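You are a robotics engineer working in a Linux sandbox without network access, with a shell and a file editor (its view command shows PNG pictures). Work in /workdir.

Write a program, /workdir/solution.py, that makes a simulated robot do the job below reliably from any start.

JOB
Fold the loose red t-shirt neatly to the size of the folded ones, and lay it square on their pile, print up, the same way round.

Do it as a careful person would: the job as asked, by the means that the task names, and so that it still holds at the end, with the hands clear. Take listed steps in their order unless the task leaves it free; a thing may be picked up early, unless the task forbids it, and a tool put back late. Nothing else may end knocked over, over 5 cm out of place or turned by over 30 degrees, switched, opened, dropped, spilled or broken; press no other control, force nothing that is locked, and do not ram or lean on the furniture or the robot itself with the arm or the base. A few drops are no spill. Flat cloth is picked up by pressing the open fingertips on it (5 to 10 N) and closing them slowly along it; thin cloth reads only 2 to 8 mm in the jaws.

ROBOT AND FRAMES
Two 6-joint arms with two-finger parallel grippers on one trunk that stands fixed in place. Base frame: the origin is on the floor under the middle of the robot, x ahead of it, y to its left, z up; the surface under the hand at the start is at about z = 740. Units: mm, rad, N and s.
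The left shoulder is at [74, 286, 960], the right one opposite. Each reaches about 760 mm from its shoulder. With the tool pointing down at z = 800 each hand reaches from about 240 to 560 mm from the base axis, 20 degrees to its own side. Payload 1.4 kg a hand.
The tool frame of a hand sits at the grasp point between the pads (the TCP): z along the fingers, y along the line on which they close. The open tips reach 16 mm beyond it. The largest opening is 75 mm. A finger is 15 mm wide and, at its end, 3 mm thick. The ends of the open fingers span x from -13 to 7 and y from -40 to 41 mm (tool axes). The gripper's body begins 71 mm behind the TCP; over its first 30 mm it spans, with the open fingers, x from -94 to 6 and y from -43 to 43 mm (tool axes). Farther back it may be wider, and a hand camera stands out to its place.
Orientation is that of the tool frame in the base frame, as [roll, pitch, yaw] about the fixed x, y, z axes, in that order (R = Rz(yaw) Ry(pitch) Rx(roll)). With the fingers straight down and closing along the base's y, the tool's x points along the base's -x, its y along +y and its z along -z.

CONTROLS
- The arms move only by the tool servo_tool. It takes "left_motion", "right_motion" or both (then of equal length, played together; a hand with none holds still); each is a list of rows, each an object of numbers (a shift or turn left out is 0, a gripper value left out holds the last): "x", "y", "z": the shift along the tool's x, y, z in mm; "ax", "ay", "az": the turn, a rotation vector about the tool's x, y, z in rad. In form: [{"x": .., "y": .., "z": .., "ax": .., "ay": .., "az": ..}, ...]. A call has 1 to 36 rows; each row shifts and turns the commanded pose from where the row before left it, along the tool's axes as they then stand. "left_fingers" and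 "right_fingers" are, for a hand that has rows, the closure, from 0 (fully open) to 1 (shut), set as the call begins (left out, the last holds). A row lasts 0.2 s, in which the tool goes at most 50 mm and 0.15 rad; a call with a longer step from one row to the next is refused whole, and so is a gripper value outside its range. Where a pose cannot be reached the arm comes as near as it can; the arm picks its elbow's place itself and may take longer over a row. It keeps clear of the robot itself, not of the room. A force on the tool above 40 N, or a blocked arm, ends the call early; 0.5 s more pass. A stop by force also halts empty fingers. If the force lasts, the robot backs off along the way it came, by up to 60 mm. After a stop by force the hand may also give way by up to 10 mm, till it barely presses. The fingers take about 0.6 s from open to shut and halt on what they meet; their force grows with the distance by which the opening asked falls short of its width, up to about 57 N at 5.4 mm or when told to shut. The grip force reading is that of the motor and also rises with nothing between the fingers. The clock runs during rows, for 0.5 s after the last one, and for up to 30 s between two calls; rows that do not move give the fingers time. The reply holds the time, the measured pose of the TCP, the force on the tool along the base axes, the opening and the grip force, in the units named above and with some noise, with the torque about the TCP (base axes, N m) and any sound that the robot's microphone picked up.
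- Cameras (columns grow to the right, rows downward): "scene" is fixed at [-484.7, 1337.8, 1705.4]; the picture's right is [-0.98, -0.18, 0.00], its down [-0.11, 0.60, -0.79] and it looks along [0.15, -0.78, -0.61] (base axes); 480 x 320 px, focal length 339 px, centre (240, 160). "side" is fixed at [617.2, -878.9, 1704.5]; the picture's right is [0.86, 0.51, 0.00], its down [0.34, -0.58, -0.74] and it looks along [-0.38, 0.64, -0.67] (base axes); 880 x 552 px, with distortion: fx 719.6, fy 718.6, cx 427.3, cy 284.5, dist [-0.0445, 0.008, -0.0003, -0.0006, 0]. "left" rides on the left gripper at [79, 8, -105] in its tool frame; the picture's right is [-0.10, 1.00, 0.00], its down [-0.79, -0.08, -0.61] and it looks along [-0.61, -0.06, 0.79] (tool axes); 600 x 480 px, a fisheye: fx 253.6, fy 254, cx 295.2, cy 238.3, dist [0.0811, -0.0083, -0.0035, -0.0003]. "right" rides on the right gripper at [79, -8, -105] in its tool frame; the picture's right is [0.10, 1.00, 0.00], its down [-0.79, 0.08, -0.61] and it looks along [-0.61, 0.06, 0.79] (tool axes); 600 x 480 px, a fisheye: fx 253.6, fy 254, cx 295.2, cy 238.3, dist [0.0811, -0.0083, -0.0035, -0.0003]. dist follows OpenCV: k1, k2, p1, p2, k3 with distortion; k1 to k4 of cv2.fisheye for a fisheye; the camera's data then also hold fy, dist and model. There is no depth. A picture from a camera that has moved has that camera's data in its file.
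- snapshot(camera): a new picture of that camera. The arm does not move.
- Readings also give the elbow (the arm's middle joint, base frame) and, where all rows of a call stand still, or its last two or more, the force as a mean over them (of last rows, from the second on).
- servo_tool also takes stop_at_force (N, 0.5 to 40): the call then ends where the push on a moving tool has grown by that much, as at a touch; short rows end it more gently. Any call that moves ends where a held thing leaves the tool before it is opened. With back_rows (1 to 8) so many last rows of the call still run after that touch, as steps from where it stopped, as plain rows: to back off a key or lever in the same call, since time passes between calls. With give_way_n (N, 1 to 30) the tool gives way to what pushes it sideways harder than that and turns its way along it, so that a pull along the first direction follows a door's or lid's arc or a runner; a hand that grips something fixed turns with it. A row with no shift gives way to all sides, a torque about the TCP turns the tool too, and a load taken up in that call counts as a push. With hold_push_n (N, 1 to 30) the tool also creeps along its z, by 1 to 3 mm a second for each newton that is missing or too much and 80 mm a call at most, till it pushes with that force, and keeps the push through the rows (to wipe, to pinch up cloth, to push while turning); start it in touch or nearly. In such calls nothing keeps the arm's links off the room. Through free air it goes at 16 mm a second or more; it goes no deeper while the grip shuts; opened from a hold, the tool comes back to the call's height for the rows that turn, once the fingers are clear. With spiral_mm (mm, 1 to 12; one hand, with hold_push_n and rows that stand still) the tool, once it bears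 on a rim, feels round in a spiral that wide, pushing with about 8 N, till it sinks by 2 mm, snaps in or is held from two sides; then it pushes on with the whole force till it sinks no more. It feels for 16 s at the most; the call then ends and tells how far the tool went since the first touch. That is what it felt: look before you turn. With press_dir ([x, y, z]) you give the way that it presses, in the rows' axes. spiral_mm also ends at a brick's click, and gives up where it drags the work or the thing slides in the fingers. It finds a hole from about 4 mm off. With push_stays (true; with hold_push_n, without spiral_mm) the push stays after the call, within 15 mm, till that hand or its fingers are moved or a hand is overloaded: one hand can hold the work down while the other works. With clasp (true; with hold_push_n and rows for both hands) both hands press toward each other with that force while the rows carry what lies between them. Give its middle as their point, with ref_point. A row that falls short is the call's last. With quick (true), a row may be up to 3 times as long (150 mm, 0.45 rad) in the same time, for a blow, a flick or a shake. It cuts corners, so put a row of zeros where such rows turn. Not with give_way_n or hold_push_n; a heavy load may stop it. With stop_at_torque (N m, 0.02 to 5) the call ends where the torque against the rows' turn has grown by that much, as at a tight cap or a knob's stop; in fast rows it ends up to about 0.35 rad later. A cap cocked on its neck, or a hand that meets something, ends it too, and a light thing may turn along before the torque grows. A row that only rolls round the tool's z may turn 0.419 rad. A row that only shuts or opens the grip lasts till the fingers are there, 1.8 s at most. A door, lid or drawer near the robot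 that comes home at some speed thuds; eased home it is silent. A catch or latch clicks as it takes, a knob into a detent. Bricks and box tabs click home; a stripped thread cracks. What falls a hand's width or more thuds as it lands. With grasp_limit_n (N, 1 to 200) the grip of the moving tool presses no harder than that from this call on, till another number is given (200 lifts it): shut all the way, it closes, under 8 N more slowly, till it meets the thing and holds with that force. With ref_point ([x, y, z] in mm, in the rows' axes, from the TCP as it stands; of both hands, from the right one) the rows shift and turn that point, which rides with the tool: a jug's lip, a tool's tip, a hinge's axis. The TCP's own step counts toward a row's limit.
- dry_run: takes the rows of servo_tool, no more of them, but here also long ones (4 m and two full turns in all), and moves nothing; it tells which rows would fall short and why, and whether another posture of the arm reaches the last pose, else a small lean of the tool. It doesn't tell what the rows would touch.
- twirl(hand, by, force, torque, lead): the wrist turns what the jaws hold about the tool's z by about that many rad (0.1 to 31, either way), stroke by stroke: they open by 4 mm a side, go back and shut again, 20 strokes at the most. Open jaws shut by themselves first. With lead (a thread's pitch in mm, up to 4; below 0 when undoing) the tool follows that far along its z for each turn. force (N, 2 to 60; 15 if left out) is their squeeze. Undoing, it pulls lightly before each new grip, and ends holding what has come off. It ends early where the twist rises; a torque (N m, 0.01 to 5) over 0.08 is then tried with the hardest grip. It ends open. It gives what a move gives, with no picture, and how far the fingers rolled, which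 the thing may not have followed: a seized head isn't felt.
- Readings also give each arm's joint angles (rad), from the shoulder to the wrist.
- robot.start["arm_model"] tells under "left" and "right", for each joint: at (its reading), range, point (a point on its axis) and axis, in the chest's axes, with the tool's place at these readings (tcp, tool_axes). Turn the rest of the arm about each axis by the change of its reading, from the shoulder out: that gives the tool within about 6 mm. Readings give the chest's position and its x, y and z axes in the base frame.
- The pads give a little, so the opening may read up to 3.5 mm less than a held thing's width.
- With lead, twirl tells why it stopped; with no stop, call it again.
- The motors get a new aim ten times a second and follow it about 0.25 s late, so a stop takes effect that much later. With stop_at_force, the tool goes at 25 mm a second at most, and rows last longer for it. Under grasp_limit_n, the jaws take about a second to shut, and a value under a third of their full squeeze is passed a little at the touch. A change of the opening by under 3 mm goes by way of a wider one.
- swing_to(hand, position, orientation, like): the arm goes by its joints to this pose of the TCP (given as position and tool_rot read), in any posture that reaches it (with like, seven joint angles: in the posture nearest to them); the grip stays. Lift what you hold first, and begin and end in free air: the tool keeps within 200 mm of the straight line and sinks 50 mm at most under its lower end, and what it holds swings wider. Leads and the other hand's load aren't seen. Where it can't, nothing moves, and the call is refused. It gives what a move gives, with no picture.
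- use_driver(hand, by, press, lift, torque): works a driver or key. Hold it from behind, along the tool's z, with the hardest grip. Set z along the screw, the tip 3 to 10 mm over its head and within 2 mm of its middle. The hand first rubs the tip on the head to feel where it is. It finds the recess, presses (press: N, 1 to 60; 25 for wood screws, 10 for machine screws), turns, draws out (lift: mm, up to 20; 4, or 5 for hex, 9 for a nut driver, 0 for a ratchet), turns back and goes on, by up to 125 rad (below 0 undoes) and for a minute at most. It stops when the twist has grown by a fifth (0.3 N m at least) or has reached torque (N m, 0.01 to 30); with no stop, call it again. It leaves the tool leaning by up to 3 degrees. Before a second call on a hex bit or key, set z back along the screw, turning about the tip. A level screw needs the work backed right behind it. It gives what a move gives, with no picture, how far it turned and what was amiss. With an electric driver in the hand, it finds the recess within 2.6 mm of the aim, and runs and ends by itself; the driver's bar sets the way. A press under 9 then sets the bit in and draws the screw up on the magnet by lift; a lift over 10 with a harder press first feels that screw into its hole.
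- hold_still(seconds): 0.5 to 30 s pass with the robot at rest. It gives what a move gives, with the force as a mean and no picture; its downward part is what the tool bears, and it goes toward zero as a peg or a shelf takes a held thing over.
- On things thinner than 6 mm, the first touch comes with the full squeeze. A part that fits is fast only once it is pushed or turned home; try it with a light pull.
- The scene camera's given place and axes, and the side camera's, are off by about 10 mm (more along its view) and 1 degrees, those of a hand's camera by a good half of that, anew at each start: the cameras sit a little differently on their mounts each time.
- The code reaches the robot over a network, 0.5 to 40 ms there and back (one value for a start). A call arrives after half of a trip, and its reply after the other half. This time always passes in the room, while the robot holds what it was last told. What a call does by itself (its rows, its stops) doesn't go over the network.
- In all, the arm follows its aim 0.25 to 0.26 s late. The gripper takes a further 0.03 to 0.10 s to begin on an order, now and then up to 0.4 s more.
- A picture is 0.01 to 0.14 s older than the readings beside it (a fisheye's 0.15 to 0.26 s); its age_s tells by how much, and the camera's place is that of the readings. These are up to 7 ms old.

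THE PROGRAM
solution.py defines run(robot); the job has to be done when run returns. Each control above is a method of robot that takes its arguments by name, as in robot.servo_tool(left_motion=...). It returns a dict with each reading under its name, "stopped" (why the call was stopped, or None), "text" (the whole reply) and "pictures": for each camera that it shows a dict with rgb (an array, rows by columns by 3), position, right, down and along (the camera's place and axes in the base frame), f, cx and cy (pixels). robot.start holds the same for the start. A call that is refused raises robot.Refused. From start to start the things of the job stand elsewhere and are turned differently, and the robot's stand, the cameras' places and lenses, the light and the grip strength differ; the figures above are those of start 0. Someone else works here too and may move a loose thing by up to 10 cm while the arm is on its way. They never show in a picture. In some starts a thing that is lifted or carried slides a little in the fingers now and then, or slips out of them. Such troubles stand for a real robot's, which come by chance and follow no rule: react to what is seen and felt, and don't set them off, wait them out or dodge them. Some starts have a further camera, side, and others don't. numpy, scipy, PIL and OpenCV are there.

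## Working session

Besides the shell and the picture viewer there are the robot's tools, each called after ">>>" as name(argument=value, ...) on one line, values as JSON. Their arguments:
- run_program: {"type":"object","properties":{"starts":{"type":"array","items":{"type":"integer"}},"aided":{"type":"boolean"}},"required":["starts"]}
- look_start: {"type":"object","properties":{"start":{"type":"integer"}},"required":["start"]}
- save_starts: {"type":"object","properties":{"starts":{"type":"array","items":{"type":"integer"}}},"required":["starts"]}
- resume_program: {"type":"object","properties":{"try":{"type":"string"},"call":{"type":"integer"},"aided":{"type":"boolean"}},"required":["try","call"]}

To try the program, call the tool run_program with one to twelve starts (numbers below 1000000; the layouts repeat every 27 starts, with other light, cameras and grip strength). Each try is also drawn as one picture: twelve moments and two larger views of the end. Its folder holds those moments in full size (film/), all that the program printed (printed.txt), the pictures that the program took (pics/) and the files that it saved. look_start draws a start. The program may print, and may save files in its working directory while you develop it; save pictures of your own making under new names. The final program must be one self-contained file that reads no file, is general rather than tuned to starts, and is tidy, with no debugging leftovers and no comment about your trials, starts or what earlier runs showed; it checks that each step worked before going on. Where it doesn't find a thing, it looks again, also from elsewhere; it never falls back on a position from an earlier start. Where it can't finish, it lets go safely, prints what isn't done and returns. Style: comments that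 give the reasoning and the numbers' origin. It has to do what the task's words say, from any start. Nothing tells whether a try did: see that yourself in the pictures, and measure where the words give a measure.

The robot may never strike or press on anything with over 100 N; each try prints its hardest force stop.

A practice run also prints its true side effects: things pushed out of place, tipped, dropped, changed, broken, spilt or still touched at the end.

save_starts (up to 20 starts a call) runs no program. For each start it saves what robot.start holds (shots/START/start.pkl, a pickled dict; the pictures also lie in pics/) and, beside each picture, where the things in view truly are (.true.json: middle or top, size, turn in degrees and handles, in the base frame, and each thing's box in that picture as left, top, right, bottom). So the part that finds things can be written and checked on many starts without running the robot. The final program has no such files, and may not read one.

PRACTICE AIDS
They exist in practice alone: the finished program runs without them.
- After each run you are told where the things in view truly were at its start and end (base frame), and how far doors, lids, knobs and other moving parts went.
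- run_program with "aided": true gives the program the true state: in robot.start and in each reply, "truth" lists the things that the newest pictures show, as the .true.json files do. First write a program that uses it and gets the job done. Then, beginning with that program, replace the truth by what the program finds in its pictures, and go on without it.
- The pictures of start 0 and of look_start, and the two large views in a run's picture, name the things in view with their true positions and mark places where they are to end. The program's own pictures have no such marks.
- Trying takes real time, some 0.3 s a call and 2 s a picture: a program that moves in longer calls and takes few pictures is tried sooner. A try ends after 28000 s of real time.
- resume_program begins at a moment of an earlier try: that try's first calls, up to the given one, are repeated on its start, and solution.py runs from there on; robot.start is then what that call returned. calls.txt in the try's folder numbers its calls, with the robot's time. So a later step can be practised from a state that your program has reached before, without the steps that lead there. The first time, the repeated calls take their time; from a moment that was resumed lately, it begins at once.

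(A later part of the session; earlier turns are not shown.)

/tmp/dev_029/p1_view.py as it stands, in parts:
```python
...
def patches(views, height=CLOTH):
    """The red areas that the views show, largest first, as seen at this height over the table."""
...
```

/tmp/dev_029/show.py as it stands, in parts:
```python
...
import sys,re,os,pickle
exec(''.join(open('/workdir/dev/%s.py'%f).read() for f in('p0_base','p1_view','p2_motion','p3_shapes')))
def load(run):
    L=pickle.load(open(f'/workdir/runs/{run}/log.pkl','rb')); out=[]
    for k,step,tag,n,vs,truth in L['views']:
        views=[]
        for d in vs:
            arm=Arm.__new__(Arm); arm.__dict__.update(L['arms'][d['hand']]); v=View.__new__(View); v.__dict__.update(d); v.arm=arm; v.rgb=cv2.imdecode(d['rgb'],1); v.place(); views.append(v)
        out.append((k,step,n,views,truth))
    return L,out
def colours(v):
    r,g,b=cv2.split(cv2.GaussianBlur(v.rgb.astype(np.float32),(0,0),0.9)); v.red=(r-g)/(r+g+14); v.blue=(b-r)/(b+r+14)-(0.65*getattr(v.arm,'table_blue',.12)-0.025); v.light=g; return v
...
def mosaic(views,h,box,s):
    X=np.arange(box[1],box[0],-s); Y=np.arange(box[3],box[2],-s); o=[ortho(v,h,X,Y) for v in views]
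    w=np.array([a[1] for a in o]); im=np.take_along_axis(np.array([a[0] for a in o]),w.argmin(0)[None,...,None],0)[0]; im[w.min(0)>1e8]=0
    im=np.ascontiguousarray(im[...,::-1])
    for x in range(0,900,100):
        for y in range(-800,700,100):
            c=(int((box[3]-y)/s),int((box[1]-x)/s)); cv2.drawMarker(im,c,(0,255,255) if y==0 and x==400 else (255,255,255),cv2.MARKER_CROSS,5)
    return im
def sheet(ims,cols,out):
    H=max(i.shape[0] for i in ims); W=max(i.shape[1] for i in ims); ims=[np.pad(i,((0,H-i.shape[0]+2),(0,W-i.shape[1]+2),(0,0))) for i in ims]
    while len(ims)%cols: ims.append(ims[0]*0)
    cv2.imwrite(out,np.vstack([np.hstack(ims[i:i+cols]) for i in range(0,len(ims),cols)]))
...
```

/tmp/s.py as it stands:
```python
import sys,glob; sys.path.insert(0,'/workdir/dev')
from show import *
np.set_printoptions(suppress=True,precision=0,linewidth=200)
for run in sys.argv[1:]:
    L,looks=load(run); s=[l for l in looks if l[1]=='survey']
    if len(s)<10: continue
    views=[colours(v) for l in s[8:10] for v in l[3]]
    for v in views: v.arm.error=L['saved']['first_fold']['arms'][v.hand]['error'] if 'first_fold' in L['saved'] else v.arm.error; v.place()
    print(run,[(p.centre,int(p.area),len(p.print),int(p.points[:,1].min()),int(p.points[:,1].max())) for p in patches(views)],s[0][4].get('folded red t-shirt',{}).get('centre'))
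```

View /workdir/view/a.png

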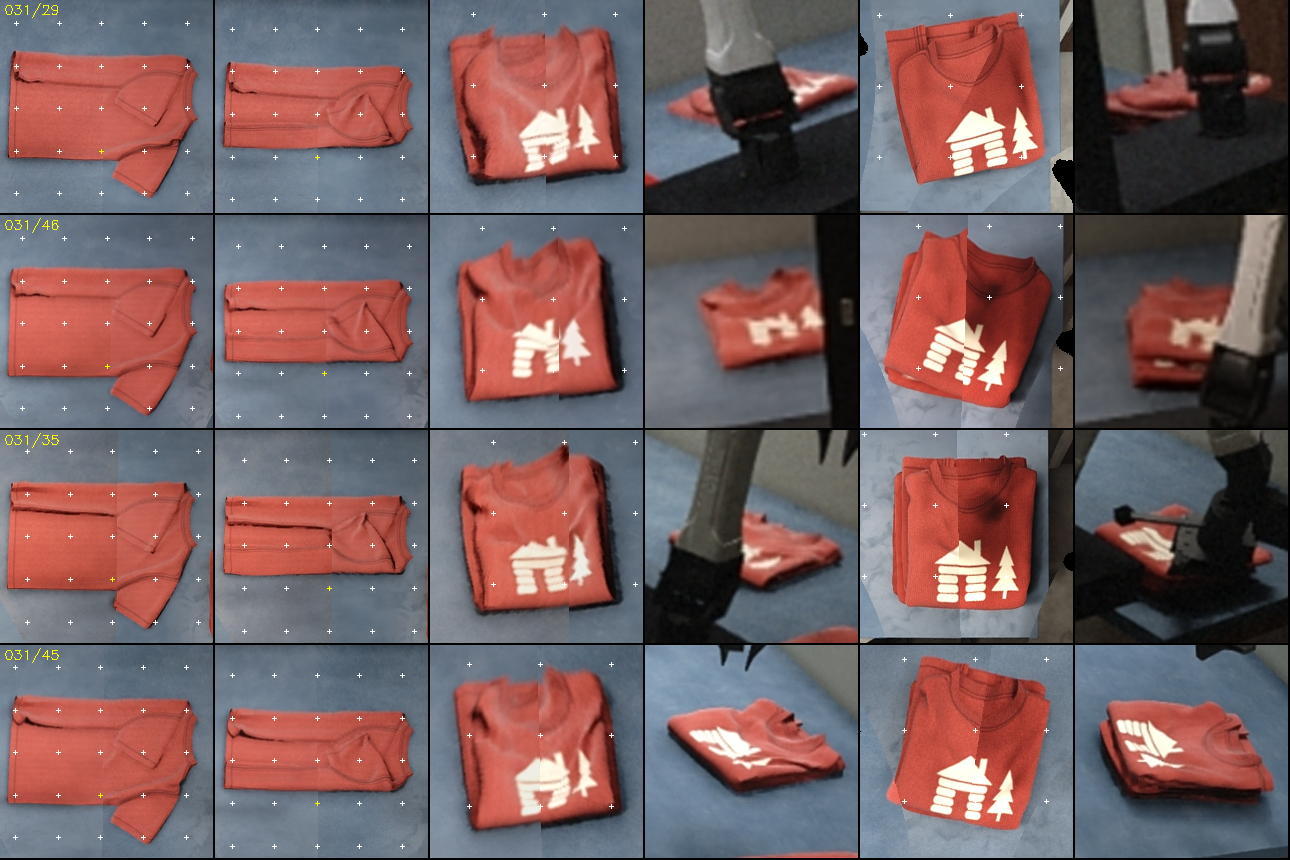

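```bash
cd /workdir; grep -n "survey.find_pile" runs/031_start38/trace.txt | cut -c1-120 | head -5; cat dev/p1_view.py | sed -n 60,215p; BOX=100,900,-800,600 python3 dev/show.py a 3 3.3 'survey (10|11|12|13)$' 031_start38; sed -n 40,60p dev/show.py
```

```text
15: 34 t= 33.5 r=  73 survey.find_pile.look_down.travel | r n13 [ 635 -656  258] off[-3 -1  3] F[-2  2 -2] g75.0 
16: 36 t= 38.9 r=  80 survey.find_pile.look_down.travel | r n22 [ 617 -685  260] off[-1  0  5] F[-3  4 -1] g75.0 
17: 38 t= 41.8 r=  85 survey.find_pile.look_down.travel | r n35 [ 628 -692  265] off[-128   33   17] F[0 1 1] g75.0  rig
        for _ in range(8):
            t = bent / (1 + t**2 * (k[0] + t**2 * (k[1] + t**2 * (k[2] + t**2 * k[3]))))
        return np.concatenate([a * np.sin(t) / bent, np.cos(t)], -1)

    def project(self, points):
        return self.pixels((points - self.position) @ self.axes)

    def ground(self, rays, height):
        """Where rays (camera axes) meet the level plane at this height over the table."""
        d = rays @ self.axes.T
        return self.position[:2] + d[..., :2] * ((TABLE + height - self.position[2]) / np.minimum(d[..., 2], -1e-3))[..., None]

    def on_hand(self, points, error=None):
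        """Pixels of points given in tool axes."""
        position, axes = self.mounted(self.arm.error if error is None else error)
        return self.pixels((points - position) @ axes)

    def unhidden(self):
        """Mask of the pixels inside the lens's circle that the hand itself does not cover."""
        hidden = np.zeros(self.rgb.shape[:2], np.uint8)
        for side in (-1, 1):
            corners = [[x, side * (self.gap / 2 + y), z] for z, x0, x1, w in FINGER for x in (x0, x1) for y in (0, w)]
            cv2.fillConvexPoly(hidden, cv2.convexHull(self.on_hand(np.array(corners, float)).astype(np.int32)), 1)
        top = int(self.on_hand(np.array([6.0, 0.0, -55.0]))[1])
        hidden[top:] = 1
        margin = 5 if self.arm.error.any() else 13      # the camera's mount is 10 px off until calibrated
        hidden = cv2.dilate(hidden, cv2.getStructuringElement(cv2.MORPH_ELLIPSE, (2 * margin + 1,) * 2))
        lens = np.zeros_like(hidden)
        cv2.circle(lens, (int(self.lens["cx"]), int(self.lens["cy"])), 292, 1, -1)
        lens[:3] = lens[:, :3] = lens[:, -3:] = 0
        return (lens > 0) & (hidden == 0)

    def edges(self):
        """Rays to the red's border, rays a pixel farther out, and whether table (else print) lies there."""
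        def sample(image, p):
            return cv2.remap(image.astype(np.float32), p[None].astype(np.float32), None, cv2.INTER_LINEAR)[0]
        mask = cv2.morphologyEx((self.red > RED).astype(np.uint8), cv2.MORPH_OPEN, np.ones((3, 3), np.uint8))
        found = [c[::2, 0] for c in cv2.findContours(mask, cv2.RETR_LIST, cv2.CHAIN_APPROX_NONE)[0] if len(c) > 12]
        p = np.vstack(found + [np.zeros((1, 2))]).astype(float)
        smooth = cv2.GaussianBlur(np.clip(self.red, -0.1, 0.4), (0, 0), 1.3)
        out = -unit(np.c_[sample(cv2.Sobel(smooth, -1, 1, 0), p), sample(cv2.Sobel(smooth, -1, 0, 1), p)])
        inner, outer = sample(self.red, p - 3 * out), sample(self.red, p + 3 * out)
        for _ in range(2):      # slide each point to where the redness is halfway between its sides
            slope = np.maximum(sample(self.red, p - out) - sample(self.red, p + out), 0.04) / 2
            p += out * np.clip((sample(self.red, p) - (inner + outer) / 2) / slope, -1, 1)[:, None]
        lighter = sample(self.light, p + 2 * out) / (sample(self.light, p - 3 * out) + 1)
        table = (sample(self.blue, p + 4 * out) > -0.015) & (sample(self.light, p + 4 * out) > 18)
        white = ~table & (lighter > 1.5) & (sample(self.light, p + 2 * out) > 110)
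        keep = (table | white) & (inner > RED + 0.03) & (sample(self.unhidden(), p) > 0.99) & (sample(self.blue, p - 3 * out) < -0.05)
        return self.rays(p[keep]), self.rays((p + out)[keep]), table[keep]


def fingertips(views):
    """Pixels of both fingers' ends. Only the fingers stay dark in every one of a hand's pictures."""
    bright = np.max([v.rgb.max(2) for v in views], 0).astype(np.float32)
    tips = []
    for side in (-1, 1):
        x, y = views[0].on_hand(APEX * [1, side, 1] + [0, side * views[0].gap / 2, 0]).astype(int)
        window = bright[y - 30:y + 45, x - 35:x + 35]
        dark = (window < (np.percentile(window, 8) + np.median(window[:12])) / 2).astype(np.uint8)
        _, label, stats, _ = cv2.connectedComponentsWithStats(dark)
        rows, columns = np.nonzero(label == 1 + np.argmax(stats[1:, cv2.CC_STAT_AREA]))
        end = rows <= rows.min() + 2
        tips.append([x - 35 + columns[end].mean(), y - 30 + rows.min() - 0.5])
    return np.array(tips)


def calibrate(views, arms, region):
    """Fit the arms' errors so that all pictures put the shirt's outline and print in the same place.

    Returns each picture's median misfit in mm."""
    size = len(Arm.SPREAD)
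    first = {hand: i * size for i, hand in enumerate(HANDS)}
    spread = np.r_[Arm.SPREAD, Arm.SPREAD, np.tile([0.003] * 3 + [0.7] * 3, len(views))]
    edges = [v.edges() for v in views]
    seen = {hand: fingertips([v for v in views if v.hand == hand]) for hand in HANDS}
    for gate in (45, 35, 25, 18, 12, 8, 6, 4, 4, 3, 3):
        state = np.r_[arms["left"].error, arms["right"].error, np.concatenate([v.own for v in views])]
        H, g = np.diag(spread**-2), -state / spread**2
        clouds = []
        for i, (view, (rays, beyond, table)) in enumerate(zip(views, edges)):
            # How the camera turns and shifts with each unknown.
            moves = np.zeros((6, len(state)))
            moves[:, 2 * size + 6 * i:2 * size + 6 * i + 6] = np.eye(6)
            for k, step in enumerate(np.diag(Arm.SPREAD * 0.05)):
                position, axes = view.pose(view.arm.error + step)
                moves[:, first[view.hand] + k] = np.r_[turn_of(axes @ view.axes.T), position - view.position] / step[k]
            # The hands are read right to a few millimetres, whatever their turn.
            arm_only = moves.copy()
            arm_only[:, 2 * size:] = arm_only[:, first[view.hand] + 9:first[view.hand] + 15] = 0
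            shift = view.arm.correction(view.q)[0]
            J = arm_only[3:] + np.cross(arm_only[:3].T, view.tcp + shift - view.position).T
            H += J.T @ J * 0.05
            g -= J.T @ shift * 0.05
            p = view.ground(rays, CLOTH)
            reach = np.c_[p - view.position[:2], np.full(len(p), TABLE + CLOTH - view.position[2])]
            use = (np.linalg.norm(reach[:, :2], axis=1) < -1.6 * reach[:, 2]) & region(p, gate + 15) & (table | (gate <= 8))
            along = view.ground(unit(rays + 0.004 * np.cross(rays, unit(beyond - rays))), CLOTH) - p
            normal = unit(along[:, ::-1] * [1, -1])
            pixel = ((view.ground(beyond, CLOTH) - p) * normal).sum(1)
            normal *= np.sign(pixel)[:, None]
            parallax = (reach[:, :2] * normal).sum(1) / -reach[:, 2]
            lifted = np.c_[normal, parallax]
            J = np.c_[np.cross(reach, lifted), lifted]
            clouds.append([x[use] for x in (p, normal, table, J, pixel, parallax)] + [moves])
        keys = [np.c_[p, gate * 1.5 * normal, 1e3 * table] for p, normal, table, *_ in clouds]
        misfits = [[] for _ in views]
        for b, (pb, nb, _, Jb, sb, hb, mb) in enumerate(clouds):
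            tree = cKDTree(keys[b])
            for a, (pa, na, table, Ja, sa, ha, ma) in enumerate(clouds):
                if a == b or min(len(pa), len(pb)) < 20:
                    continue
                distance, j = tree.query(keys[a], distance_upper_bound=gate + 2)
                i = np.nonzero(np.isfinite(distance))[0]
                j = j[i]
                miss = ((pa[i] - pb[j]) * unit(na[i] + nb[j])).sum(1)
                # Folded edges stand up to 10 mm higher than flat ones, so unlike viewing angles count less.
                noise = 0.3 + 0.25 * (sa[i]**2 + sb[j]**2) + (np.where(table[i], 4, 1) * (ha[i] - hb[j]))**2 + (gate / 4)**2 * (gate > 4)
                weight = 0.3 / len(views) / (noise + miss**2)
                J, moves = np.c_[Ja[i], -Jb[j]], np.vstack([ma, mb])
                H += moves.T @ (J.T * weight @ J) @ moves
                g -= moves.T @ (J.T @ (weight * miss))
                misfits[a].append(np.abs(miss))
        for hand in HANDS:
            view = next(v for v in views if v.hand == hand)
            ends = np.array([APEX * [1, side, 1] + [0, side * view.gap / 2, 0] for side in (-1, 1)])
            now = view.on_hand(ends).ravel()
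            J = np.zeros((4, len(state)))
            for k, step in enumerate(np.diag(Arm.SPREAD * 0.05)):
                J[:, first[hand] + k] = (view.on_hand(ends, view.arm.error + step).ravel() - now) / step[k]
            H += J.T @ J
            g += J.T @ (seen[hand].ravel() - now)
        state += np.linalg.solve(H, g)
        for hand in HANDS:
            arms[hand].error = state[first[hand]:first[hand] + size].copy()
        for view, own in zip(views, state[2 * size:].reshape(-1, 6)):
            view.own = own.copy()
            view.place()
    return [np.median(np.concatenate(m + [[9.0]])) for m in misfits]


GRID = 2.0                                              # mm per cell of the plan of the table
PLAN_X, PLAN_Y = np.arange(80, 900, GRID), np.arange(-760, 640, GRID)


def densify(polygon, spacing=3.0):
    """Evenly spaced points of a closed anticlockwise polygon, and its outward normals there."""
    closed = np.vstack([polygon, polygon[:1]])
    length = np.r_[0, np.cumsum(np.linalg.norm(np.diff(closed, axis=0), axis=1))]
    s = np.arange(0, length[-1], spacing)
    points = np.c_[np.interp(s, length, closed[:, 0]), np.interp(s, length, closed[:, 1])]
    along = unit(np.roll(points, -2, 0) - np.roll(points, 2, 0))
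    return points, along[:, ::-1] * [1, -1]


class Patch:
            name=f"{step} {k}"+(' last' if last[step]==k else '')
            if not re.search(rx,name): continue
            if os.environ.get('RAW'):
                for v in views:
                    x0,y0,x1,y1=[int(x) for x in os.environ.get('CROP','100,40,500,360').split(',')]
                    im=v.rgb[y0:y1,x0:x1,::-1].astype(np.float32); im=(255*np.clip(im/np.percentile(im,99.5),0,1)**.75).astype(np.uint8); im=cv2.resize(im,None,fx=1/s,fy=1/s,interpolation=cv2.INTER_CUBIC)
                    cv2.putText(im,f'{run[:3]}/{run[9:]} {name} {v.hand[0]}',(4,14),0,0.45,(0,255,255),1); ims.append(im)
                continue
            im=mosaic(views,float(os.environ.get('H',6)),box,s); cv2.putText(im,f'{run[:3]}/{run[9:]} {name}',(4,14),0,0.45,(0,255,255),1); ims.append(im)
    sheet(ims,cols,'/workdir/view/'+out+'.png')
```

View /workdir/view/a.png

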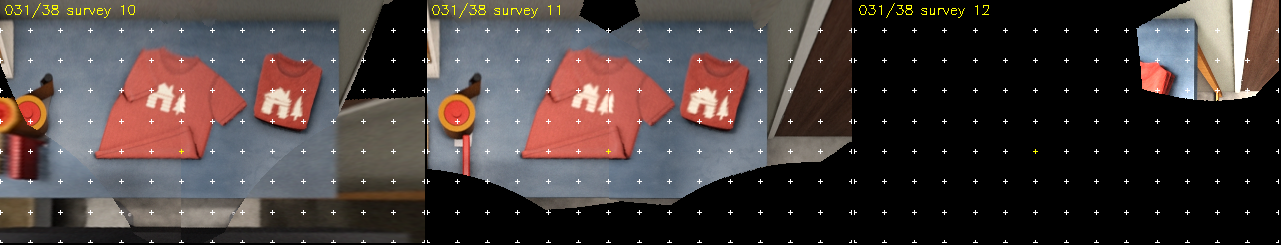

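```bash
cd /workdir; sed -n 215,280p dev/p1_view.py; cat > dev/tsurvey.py <<'E'
import sys,glob; sys.path.insert(0,'/workdir/dev')
from show import *
np.set_printoptions(suppress=True,precision=0)
for f in sorted(glob.glob('/workdir/runs/03*/log.pkl')):
    run=f.split('/')[-2]; L,looks=load(run); ls=[l for l in looks if l[1]=='survey']
    views=[colours(v) for l in ls[8:11] for v in l[3]]
    print(run,[(p.centre.round().tolist(),int(p.area/1000),len(p.print),round(p.seen.mean(),2)) for p in patches(views)])
E
python3 dev/tsurvey.py
```

```text
class Patch:
    """One connected red area on the table: its outline, and the cells of white print in it."""

    def __init__(self, contour, white, table):
        corner = [PLAN_X[0], PLAN_Y[0]]
        polygon = contour[:, 0, ::-1] * GRID + corner
        if cv2.contourArea(polygon.astype(np.float32), oriented=True) < 0:
            polygon = polygon[::-1]
        points, self.normals = densify(np.mean([np.roll(polygon, k, 0) for k in (-1, 0, 1)], 0))
        self.points = points + self.normals * GRID / 2       # contours run through the border cells' middles
        inside = cv2.drawContours(np.zeros(white.shape, np.uint8), [contour], -1, 1, -1)
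        cells = np.argwhere(inside) * GRID + corner
        self.area, self.centre = len(cells) * GRID**2, cells.mean(0)
        # White specks along the outline are glare on its edge, not print.
        self.print = np.argwhere(cv2.erode(inside, np.ones((7, 7), np.uint8)) & white) * GRID + corner
        # Where no table shows beyond the outline and its shadow, it is only the end of the view.
        beyond = np.array([(self.points + mm * self.normals - corner) / GRID for mm in (5, 9, 14)])
        beyond = np.clip(beyond, 0, np.array(table.shape) - 1).astype(int)
        self.seen = table[beyond[..., 0], beyond[..., 1]].any(0)

    def farthest(self, direction):
        reach = self.points @ unit(direction)
        return self.points[reach > reach.max() - 1.5].mean(0)

    def depth(self, point):
        """Distance of a point from the outline, positive inside."""
        return cv2.pointPolygonTest(self.points.astype(np.float32), (float(point[0]), float(point[1])), True)


def plan(views, height):
    """Masks over the plan's cells at this height: red, bare table and white print."""
    cells = np.stack(np.meshgrid(PLAN_X, PLAN_Y, [TABLE + height], indexing="ij"), -1)[:, :, 0]
    red, table, white = np.zeros((3,) + cells.shape[:2], bool)
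    for view in views:
        pixels = view.project(cells).astype(np.float32)
        redness, blueness, light, free = (cv2.remap(image.astype(np.float32), pixels, None, cv2.INTER_LINEAR)
                                          for image in (view.red, view.blue, view.light, view.unhidden()))
        free = (free > 0.99) & (np.linalg.norm(cells[..., :2] - view.position[:2], axis=-1) < 2.2 * (view.position[2] - TABLE))
        is_red, is_blue = free & (redness > RED), free & (redness < RED) & (blueness > 0)
        if not is_red.any() or not is_blue.any():
            continue
        red |= is_red
        white |= free & ~is_red & (blueness < 0.02) & (light > 1.6 * np.median(light[is_red]))
        table |= is_blue & (light > 0.4 * np.median(light[is_blue]))
    return red, table, white


def patches(views, height=CLOTH):
    """The red areas that the views show, largest first, as seen at this height over the table."""
    red, table, white = plan(views, height)
    # A raised edge hides the table behind it from one side only: what any view shows as table is table.
    cloth, kernel = (red & ~table).astype(np.uint8), np.ones((3, 3), np.uint8)
    cloth = cv2.morphologyEx(cv2.morphologyEx(cloth, cv2.MORPH_CLOSE, kernel), cv2.MORPH_OPEN, kernel)
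    contours = cv2.findContours(cloth, cv2.RETR_EXTERNAL, cv2.CHAIN_APPROX_NONE)[0]
    found = [Patch(c, white, table) for c in contours if cv2.contourArea(c) * GRID**2 > 4000]
    return sorted(found, key=lambda patch: -patch.area)


def front_edge(views):
    """The x at which the table top begins."""
    table = cv2.morphologyEx(plan(views, 0.0)[1].astype(np.uint8), cv2.MORPH_OPEN, np.ones((7, 7), np.uint8))
    _, label, stats, _ = cv2.connectedComponentsWithStats(table)
    table = (label == 1 + np.argmax(stats[1:, cv2.CC_STAT_AREA]))[:, np.abs(PLAN_Y) < 400]
    return float(np.percentile(PLAN_X[np.argmax(table[:, table.any(0)], 0)], 40))
030_start27 [([430.0, -31.0], 118, 2575, np.float64(1.0)), ([414.0, -461.0], 39, 1246, np.float64(0.62)), ([350.0, 407.0], 28, 174, np.float64(0.95))]
030_start29 [([476.0, -90.0], 119, 2131, np.float64(1.0)), ([412.0, -512.0], 34, 561, np.float64(0.63)), ([424.0, 341.0], 21, 197, np.float64(1.0)), ([686.0, 477.0], 5, 72, np.float64(0.03)), ([455.0, 466.0], 4, 378, np.float64(0.51))]
030_start46 [([485.0, 92.0], 123, 2055, np.float64(1.0)), ([473.0, -355.0], 42, 2773, np.float64(1.0)), ([424.0, 498.0], 23, 93, np.float64(0.85)), ([692.0, -719.0], 19, 0, np.float64(0.0))]
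031_start29 [([476.0, -89.0], 119, 2169, np.float64(1.0)), ([413.0, -512.0], 34, 542, np.float64(0.63)), ([425.0, 341.0], 21, 189, np.float64(1.0)), ([686.0, 478.0], 4, 65, np.float64(0.0))]
031_start35 [([443.0, 141.0], 122, 2124, np.float64(1.0)), ([360.0, -357.0], 51, 2398, np.float64(0.75)), ([472.0, 547.0], 17, 0, np.float64(0.74))]
031_start38 [([543.0, 51.0], 121, 2363, np.float64(1.0)), ([621.0, -691.0], 50, 0, np.float64(0.0)), ([595.0, -352.0], 41, 2999, np.float64(1.0)), ([498.0, 492.0], 21, 95, np.float64(0.94))]
031_start40 [([443.0, 69.0], 118, 2529, np.float64(1.0)), ([336.0, -362.0], 48, 2190, np.float64(0.75)), ([384.0, 493.0], 18, 0, np.float64(0.58))]
031_start45 [([483.0, 16.0], 120, 2380, np.float64(1.0)), ([492.0, -384.0], 42, 2911, np.float64(1.0)), ([409.0, 452.0], 26, 188, np.float64(0.89)), ([586.0, -709.0], 24, 0, np.float64(0.0)), ([689.0, 592.0], 4, 0, np.float64(0.0))]
031_start46 [([484.0, 92.0], 123, 2061, np.float64(1.0)), ([472.0, -356.0], 42, 2782, np.float64(1.0)), ([424.0, 497.0], 23, 95, np.float64(0.84)), ([686.0, -718.0], 20, 0, np.float64(0.0))]
```

```bash
cd /workdir; cat > dev/tsurvey2.py <<'E'
import sys,glob; sys.path.insert(0,'/workdir/dev')
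from show import *
ims=[]; box=[80,900,-760,640]; s=3.3
for run in sys.argv[1:]:
    L,looks=load(run); ls=[l for l in looks if l[1]=='survey']
    views=[colours(v) for l in ls[8:11] for v in l[3]]; im=mosaic(views,6,box,s)
    for p in patches(views):
        for q,ok in zip(p.points,p.seen): cv2.circle(im,(int((box[3]-q[1])/s),int((box[1]-q[0])/s)),0,(0,255,0) if ok else (0,255,255))
    ims.append(im)
sheet(ims,3,'/workdir/view/a.png')
E
python3 dev/tsurvey2.py 030_start27 031_start29 031_start35 031_start40 031_start45 031_start46; sed -n 1,45p dev/p1_view.py
```

```text
# ---------------------------------------------------------------- pictures

RED = 0.15          # (R - G) / (R + G) is about 0.35 on the shirts and below 0 on the table
CLOTH = 5.5         # height at which the outline of flat cloth is seen
APEX = np.array([5.5, 2.1, 16.0])   # the corner of a finger's end that its camera sees (y from the jaw's face)
# A finger's cross-sections as (z, x from, x to, thickness); they fix what it hides.
FINGER = ((16, -13, 5, 3), (-20, -22, 6, 14), (-55, -40, 6, 34), (-75, -40, 6, 34))


class View:
    """A hand camera's picture with the readings that go with it."""

    def __init__(self, hand, arm, picture, reading):
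        self.hand, self.arm, self.lens = hand, arm, picture
        self.rgb = picture["rgb"]
        self.q = np.array(reading[hand + "_joint angles"])[arm.used]
        self.tcp = np.array(reading[hand + "_position"], float)
        self.tool = Rotation.from_euler("xyz", reading[hand + "_tool_rot"]).as_matrix()
        self.gap = reading[hand + "_finger_gap"]
        axes = Rotation.from_matrix(np.array([picture[k] for k in ("right", "down", "along")]).T).as_matrix()
        self.mount = self.tool.T @ (np.asarray(picture["position"]) - self.tcp), self.tool.T @ axes
        self.own = np.zeros(6)          # what this one picture is off by beyond the arm's errors
        self.place()
        colour = cv2.GaussianBlur(self.rgb.astype(np.float32), (0, 0), 0.9)
        r, g, b = cv2.split(colour)
        self.red = (r - g) / (r + g + 14)
        self.light = g
        # The table is the bluest large thing in view, by 0.05 to 0.2 as the camera's colour cast has it.
        blue = (b - r) / (b + r + 14)
        arm.table_blue = max(arm.table_blue, np.percentile(np.where(self.unhidden() & (g > 30), blue, -1), 90))
        self.blue = blue - (0.65 * arm.table_blue - 0.025)      # above 0 on the table, below on grey and white

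    def mounted(self, error):
        return self.mount[0] + error[12:15], turn(error[9:12]) @ self.mount[1]

    def pose(self, error=None):
        error = self.arm.error if error is None else error
        shift, rotation = self.arm.correction(self.q, error)
        position, axes = self.mounted(error)
        tool = rotation @ self.tool
        return self.tcp + shift + tool @ position + self.own[3:], turn(self.own[:3]) @ tool @ axes

    def place(self):
```

View /workdir/view/a.png

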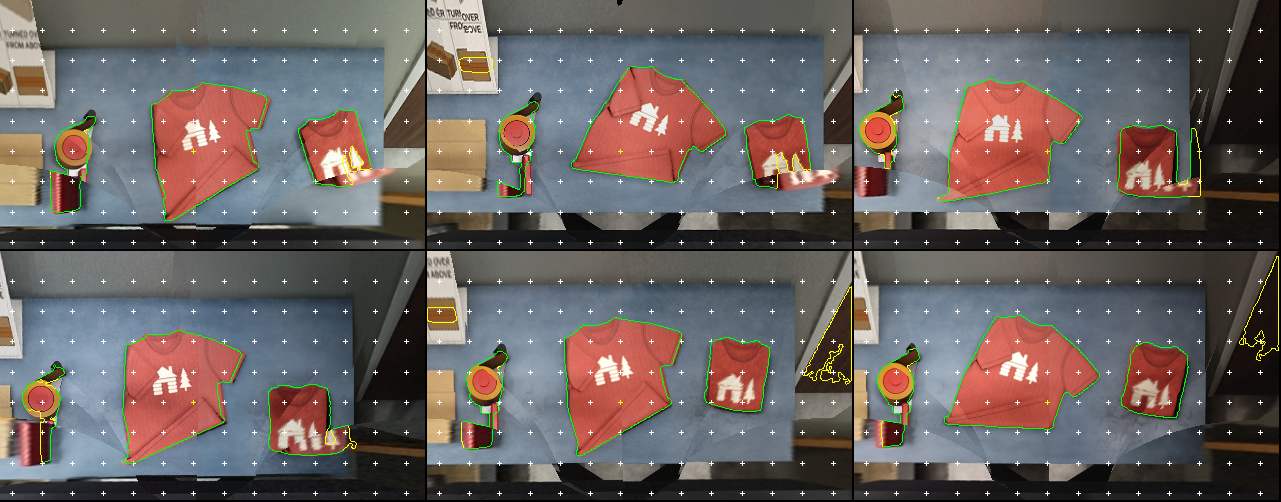

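```bash
cd /workdir; grep -E "@" runs/031_start40/trace.txt | cut -c1-150 | sed -n 3,32p; python3 - <<'E'
import sys; sys.path.insert(0,'/workdir/dev')
from show import *
L,looks=load('031_start40'); print([(l[0],l[1][:3],l[2],len(l[3])) for l in looks])
E
BOX=170,720,-270,290 H=10 python3 dev/show.py a 4 1.75 '(first_fold .* last|second_fold .* last|cross_fold)' 031_start40
```

```text
    find_shirt@bring_near  [621. 104.] 6.5 453.0
    find_shirt@bring_near  [622. 101.] 6.2 735.0
    fit_shirt@bring_near  [623. 102.] 6.1 627.0
    drift@approach [336.5 193.6] [ 3.1 -1.4]
    drift@approach [557.8 -41.2] [-2.4  3.2]
    fit_shirt@bring_near  [ 617. -131.] -53.7 627.0
    fit_shirt@take_shoulder  [ 615. -130.] -52.5 423.0
    drift@approach [ 519.7 -161.1] [-1.1  2.8]
    fit_shirt@open_hem  [ 617. -107.] -52.2 483.0
    straight_edge@take_hem  [281. 164.] 126.5
    straight_edge@take_hem  [282.  39.] -138.8
    drift@approach [280.4 131.6] [-0.9 -3. ]
    fit_shirt@turn_over  [ 561. -196.] -90.5 750.0
    fit_shirt@second_fold  [ 561. -196.] -90.5 750.0
    straight_edge@second_fold  [636.  18.] -0.8
    fit_shirt@second_fold  [ 548. -199.] -90.5 270.0
    fit_shirt@second_fold  [ 552. -212.] -94.6 288.0
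    fit_shirt@second_fold  [ 549. -195.] -92.4 336.0
    drift@approach [ 305.  -100.8] [-3.1  2.7]
    drift@approach [395.4 215.2] [ 0.4 -3.2]
    rectangle@second_fold  [536.  16.] -91.0 [436.8 179.5]
    rectangle@turn_strip  [536.  16.] -91.0 [436.8 179.5]
    drift@approach [482.6 127.3] [-3.1 -7.6]
    drift@approach [588.8 -94.6] [-5.9  7.5]
    rectangle@turn_strip  [465.  -2.] 184.5 [439.7 166.4]
    drift@approach [251.5  47.3] [-4.2 -7.5]
    drift@approach [267.  -63.5] [-19.2  10.4]
    rectangle@turn_strip  [454.   4.] 185.0 [434.3 165.7]
    drift@approach [249.   52.1] [-0.5 -8.3]
    drift@approach [257.5 -60.7] None
[(1, 'sur', 3, 2), (2, 'sur', 6, 2), (3, 'sur', 9, 2), (4, 'sur', 12, 2), (5, 'sur', 15, 2), (6, 'sur', 18, 2), (7, 'sur', 21, 2), (8, 'sur', 24, 2), (9, 'sur', 27, 2), (10, 'sur', 30, 2), (11, 'sur', 33, 2), (12, 'sur', 35, 1), (13, 'sur', 37, 1), (14, 'fir', 45, 2), (15, 'fir', 48, 2), (16, 'fir', 58, 2), (17, 'fir', 60, 1), (18, 'fir', 76, 1), (19, 'fir', 78, 1), (20, 'fir', 91, 2), (21, 'sec', 95, 2), (22, 'sec', 109, 2), (23, 'cro', 113, 2), (24, 'cro', 123, 2), (25, 'cro', 125, 1), (26, 'cro', 133, 1), (27, 'cro', 142, 2), (28, 'cro', 144, 1), (29, 'cro', 152, 1), (30, 'cro', 160, 2), (31, 'cro', 162, 1)]
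```

View /workdir/view/a.png

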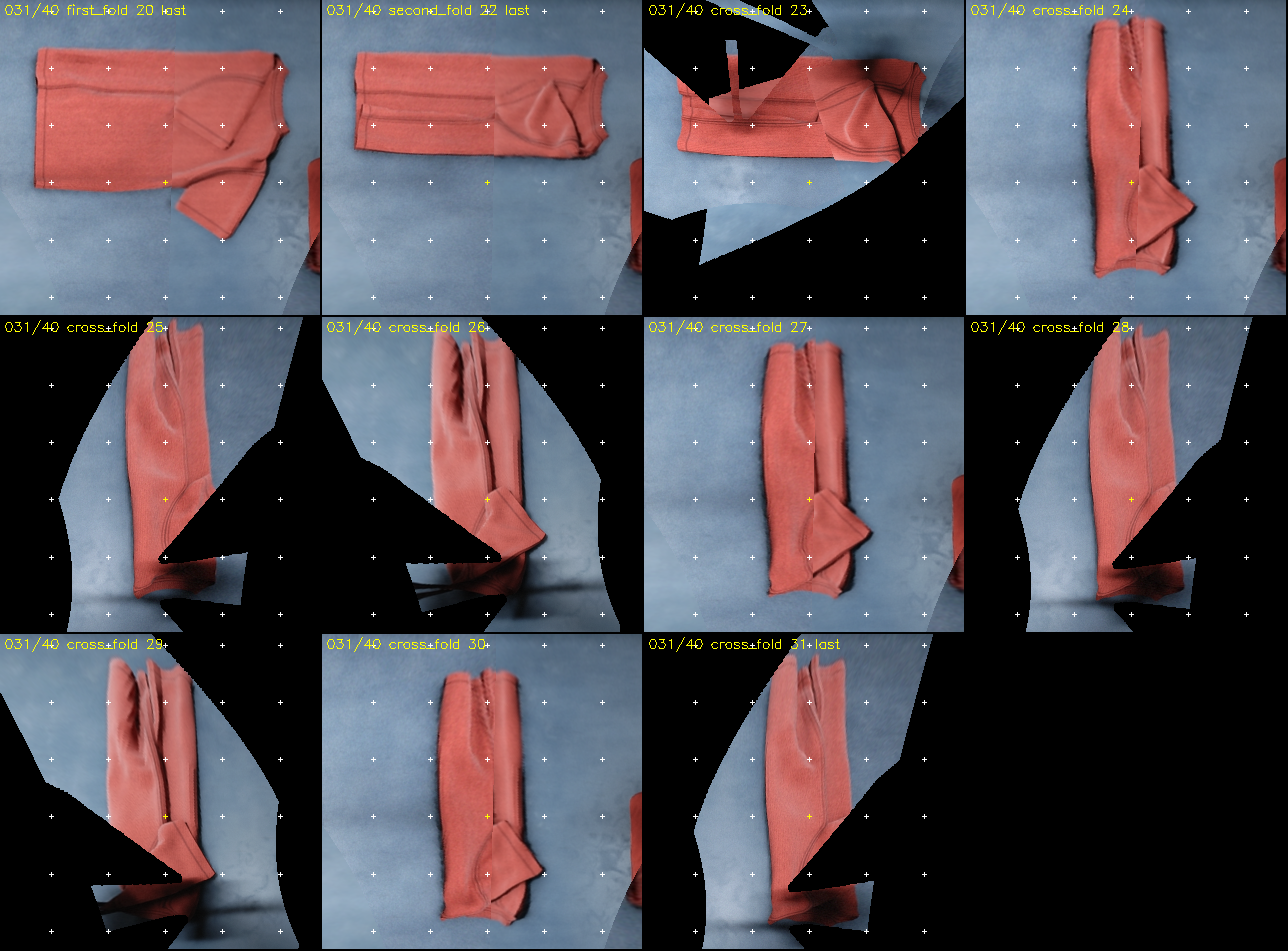

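```bash
cd /workdir; for r in 031_start40 031_start35 031_start45; do echo $r; grep -E "turn_strip" runs/$r/trace.txt | head -13 | cut -c1-200 | sed 's/cross_fold.turn_strip.//'; done; grep -h "rectangle@turn_strip" runs/031*/trace.txt; ls runs/031_start40/film; grep -h "strip" runs/029*/trace.txt | grep -v " t=" | cut -c1-100 | head -20
```

```text
031_start40
    rectangle@turn_strip  [536.  16.] -91.0 [436.8 179.5]
111 t=134.1 r= 854 slide.approach.travel | l n9 [484 128  78] off[2 1 4] F[-2  1 -1] g16.2 | r n9 [590 -94  81] off[2 0 6] F[-2 -1  0] g16.8 
114 t=135.8 r= 860 slide.touch.travel | l n3 [488 125  31] off[ 5 -2  9] F[1 0 0] g16.2 | r n3 [592 -93  37] off[ 3  1 13] F[-1  0  0] g16.8 
115 t=136.6 r= 865 slide.touch.settle | l n1 [481 128  17] off[ 3 -1  5] F[ 0 -1 -1] g16.2 | r n1 [588 -95  19] off[2 1 9] F[1 0 1] g16.8 
116 t=139.2 r= 918 slide.touch.stay.stay | l n8 [484 127   3] off[ 6 -2 -9] F[0 1 3] g16.2 | r n8 [595 -93  11] off[8 3 1] F[1 0 4] g15.7 
117 t=140.3 r= 941 slide.wipe | l n3 [496 135   2] off[ 0 -4 -9] F[-4  0  3] g16.2 | r n3 [ 548 -103    9] off[20  5 -2] F[2 0 3] g15.7 
118 t=142.3 r= 972 slide.wipe | l n6 [538 132   3] off[-1  0 -7] F[-2  1  5] g16.2 | r n6 [ 445 -101    6] off[23  3 -4] F[ 3 -1  6] g15.7 
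119 t=144.1 r= 996 slide.wipe | l n6 [572  75   6] off[ 6  7 -3] F[-2  1  7] g16.2 | r n6 [341 -41   6] off[20  4 -3] F[2 0 7] g15.7 
120 t=145.1 r=1009 slide.lift_off | l n2 [565  75  15] off[  0   6 -16] F[-3  1  0] g16.2 | r n2 [326 -47  26] off[ 7 -1 -5] F[1 0 0] g15.7 
121 t=147.9 r=1031 slide.see.look_from.travel | l n11 [385 211 302] off[  6 -10   3] F[-2  0 -1] g16.2 | r n11 [ 379 -215  297] off[-1  5 -3] F[-1  1 -1] g15.7 
    rectangle@turn_strip  [465.  -2.] 184.5 [439.7 166.4]
    rectangle@turn_strip  [454.   4.] 185.0 [434.3 165.7]
    rectangle@turn_strip  [435.  11.] 185.0 [431.3 162.3]
031_start35
    rectangle@turn_strip  [526.  34.] -89.5 [435.4 187. ]
102 t=123.3 r= 669 slide.approach.travel | l n9 [471 144  80] off[1 1 5] F[-1  1  0] g16.3 | r n9 [580 -75  81] off[-1  1  6] F[-1 -2  0] g16.8 
105 t=125.0 r= 674 slide.touch.travel | l n3 [472 142  32] off[ 3 -1  8] F[0 0 0] g16.3 | r n3 [578 -76  28] off[-3  0  4] F[-4 -1 -1] g16.8 
106 t=125.8 r= 678 slide.touch.settle | l n1 [471 143  22] off[ 4 -1  9] F[0 0 0] g16.3 | r n1 [582 -75  23] off[-3  1  6] F[-3 -1  0] g16.8 
107 t=127.9 r= 691 slide.touch.stay.stay | l n8 [471 143   3] off[  3  -1 -10] F[0 0 4] g16.3 | r n8 [590 -71  12] off[ 6  5 -5] F[-3 -3  2] g16.8 
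108 t=129.8 r= 706 slide.wipe | l n4 [483 152   3] off[ -5  -4 -10] F[-1  0  4] g16.3 | r n4 [539 -84   9] off[14  9 -7] F[-2 -1  2] g14.5 
109 t=131.6 r= 721 slide.wipe | l n6 [528 154   4] off[-10   3  -9] F[-1  1  5] g16.3 | r n6 [448 -81   7] off[24  8 -9] F[3 0 7] g15.4 
110 t=133.6 r= 740 slide.wipe | l n7 [576  90   7] off[ 2  4 -5] F[1 0 6] g16.3 | r n7 [341 -19   8] off[22 10 -8] F[ 2 -2  6] g15.4 
111 t=134.5 r= 747 slide.lift_off | l n2 [567  93  13] off[ -6   7 -19] F[-2  1  0] g16.3 | r n2 [326 -27  26] off[ 8  3 -7] F[ 1  0 -1] g15.4 
112 t=137.3 r= 753 slide.see.look_from.travel | l n11 [386 213 306] off[ 6 -7  6] F[ 0 -1 -1] g16.3 | r n11 [ 377 -217  297] off[-3  4 -2] F[ 0  1 -1] g15.4 
    rectangle@turn_strip  [462.  38.] 182.0 [437.  188.7]
031_start45
    rectangle@turn_strip  [525.   2.] -90.8 [436.9 192.2]
103 t=127.0 r= 668 slide.approach.travel | l n9 [473 112  79] off[ 2 -1  5] F[-3  1  1] g15.8 | r n9 [ 581 -107   80] off[3 2 5] F[-3 -2 -1] g15.5 
106 t=128.6 r= 672 slide.touch.travel | l n2 [476 110  31] off[ 5 -2  8] F[-1  0  1] g15.8 | r n2 [ 578 -106   31] off[-1  2  7] F[0 1 0] g15.5 
107 t=129.4 r= 675 slide.touch.settle | l n1 [469 112  16] off[ 3 -2  3] F[ 1 -1  1] g15.8 | r n1 [ 580 -107   23] off[1 3 8] F[-4 -1  0] g15.5 
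108 t=130.2 r= 677 slide.touch.settle | l n1 [469 113  16] off[ 1 -2  0] F[-1  0  0] g15.8 | r n1 [ 580 -108   22] off[2 4 9] F[2 1 0] g15.5 
109 t=130.9 r= 680 slide.touch.settle | l n1 [471 112  24] off[ 2 -3  5] F[-3  1  1] g15.8 | r n1 [ 577 -110   17] off[1 3 5] F[ 3  1 -1] g15.5 
110 t=133.1 r= 694 slide.touch.stay.stay | l n8 [474 110   5] off[  4  -4 -14] F[ 0 -1  1] g15.8 | r n8 [ 582 -108    8] off[ 5  5 -4] F[-2 -1  3] g15.5 
111 t=134.2 r= 703 slide.wipe | l n3 [486 120   3] off[ -3  -8 -15] F[-4  0  4] g15.8 | r n3 [ 548 -114    6] off[25 11 -5] F[4 2 5] g15.5 
112 t=136.0 r= 720 slide.wipe | l n6 [527 119   4] off[-10  -3 -12] F[ 1 -2  8] g15.8 | r n6 [ 437 -116    5] off[25  7 -6] F[4 1 5] g15.5 
113 t=137.7 r= 735 slide.wipe | l n6 [576  58   7] off[ 2  0 -8] F[-5  1  5] g15.8 | r n6 [342 -55   5] off[24  7 -6] F[ 3 -1  7] g15.5 
114 t=138.7 r= 744 slide.lift_off | l n2 [574  58  18] off[  0   0 -14] F[ 2 -1  0] g15.8 | r n2 [323 -64  25] off[ 6 -1 -5] F[ 0 -1 -1] g15.5 
115 t=141.7 r= 748 slide.see.look_from.travel | l n11 [381 216 298] off[ 2 -4 -1] F[0 0 0] g15.8 | r n11 [ 379 -214  299] off[-1  6 -1] F[-2  0 -1] g15.5 
    rectangle@turn_strip  [465.   3.] 183.0 [438.7 195.4]
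    rectangle@turn_strip  [519.   4.] -91.1 [435.1 200.3]
    rectangle@turn_strip  [466.   3.] 184.5 [437.5 202. ]
    rectangle@turn_strip  [526.  34.] -89.5 [435.4 187. ]
    rectangle@turn_strip  [462.  38.] 182.0 [437.  188.7]
    rectangle@turn_strip  [536.  16.] -91.0 [436.8 179.5]
    rectangle@turn_strip  [465.  -2.] 184.5 [439.7 166.4]
    rectangle@turn_strip  [454.   4.] 185.0 [434.3 165.7]
    rectangle@turn_strip  [435.  11.] 185.0 [431.3 162.3]
    rectangle@turn_strip  [525.   2.] -90.8 [436.9 192.2]
    rectangle@turn_strip  [465.   3.] 183.0 [438.7 195.4]
    rectangle@turn_strip  [524.  19.] -89.4 [434.3 194.5]
    rectangle@turn_strip  [461.  24.] 182.0 [437.2 196.4]
00_0s.png
01_19s.png
02_30s.png
03_51s.png
04_71s.png
05_82s.png
06_102s.png
07_114s.png
08_136s.png
09_160s.png
10_179s.png
11_205s.png
    strip [433.4 190.1]
    {'level': 12.0, 'free': [-207.0, 475.0], 'front': 198.0, 'pile': ([422.0, -306.0], -5.7), 'size'
== turn_strip after call 112
    {'level': 12.0, 'free': [-207.0, 475.0], 'front': 198.0, 'pile': ([422.0, -306.0], -5.7), 'size'
    strip [433.8 189.6]
    {'level': 20.0, 'free': [-207.0, 475.0], 'front': 198.0, 'pile': ([422.0, -306.0], -5.7), 'size'
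    {'level': 20.0, 'free': [-207.0, 475.0], 'front': 198.0, 'pile': ([422.0, -305.0], -7.5), 'size'
    strip [436.9 202.5]
    {'level': 12.0, 'free': [-305.3, 373.0], 'front': 198.0, 'pile': ([511.0, -406.0], 1.7), 'size':
== turn_strip after call 110
    {'level': 12.0, 'free': [-305.3, 373.0], 'front': 198.0, 'pile': ([511.0, -406.0], 1.7), 'size':
    strip [436.7 201.8]
    {'level': 20.0, 'free': [-305.3, 373.0], 'front': 198.0, 'pile': ([511.0, -406.0], 1.7), 'size':
    {'level': 20.0, 'free': [-305.3, 373.0], 'front': 198.0, 'pile': ([510.0, -406.0], 0.4), 'size':
    strip [433.7 196.5]
    {'level': 12.0, 'free': [-433.0, 275.0], 'front': 248.0, 'pile': ([410.0, -533.0], 5.5), 'size':
== turn_strip after call 117
    {'level': 12.0, 'free': [-433.0, 275.0], 'front': 248.0, 'pile': ([410.0, -533.0], 5.5), 'size':
    strip [432.7 195.6]
    {'level': 20.0, 'free': [-433.0, 275.0], 'front': 248.0, 'pile': ([410.0, -533.0], 5.5), 'size':
```

```bash
cd /workdir; RAW=1 CROP=130,60,470,380 python3 dev/show.py a 3 0.8 'cross_fold (23|24|25|26)$' 031_start40
```

```text
(no output)
```

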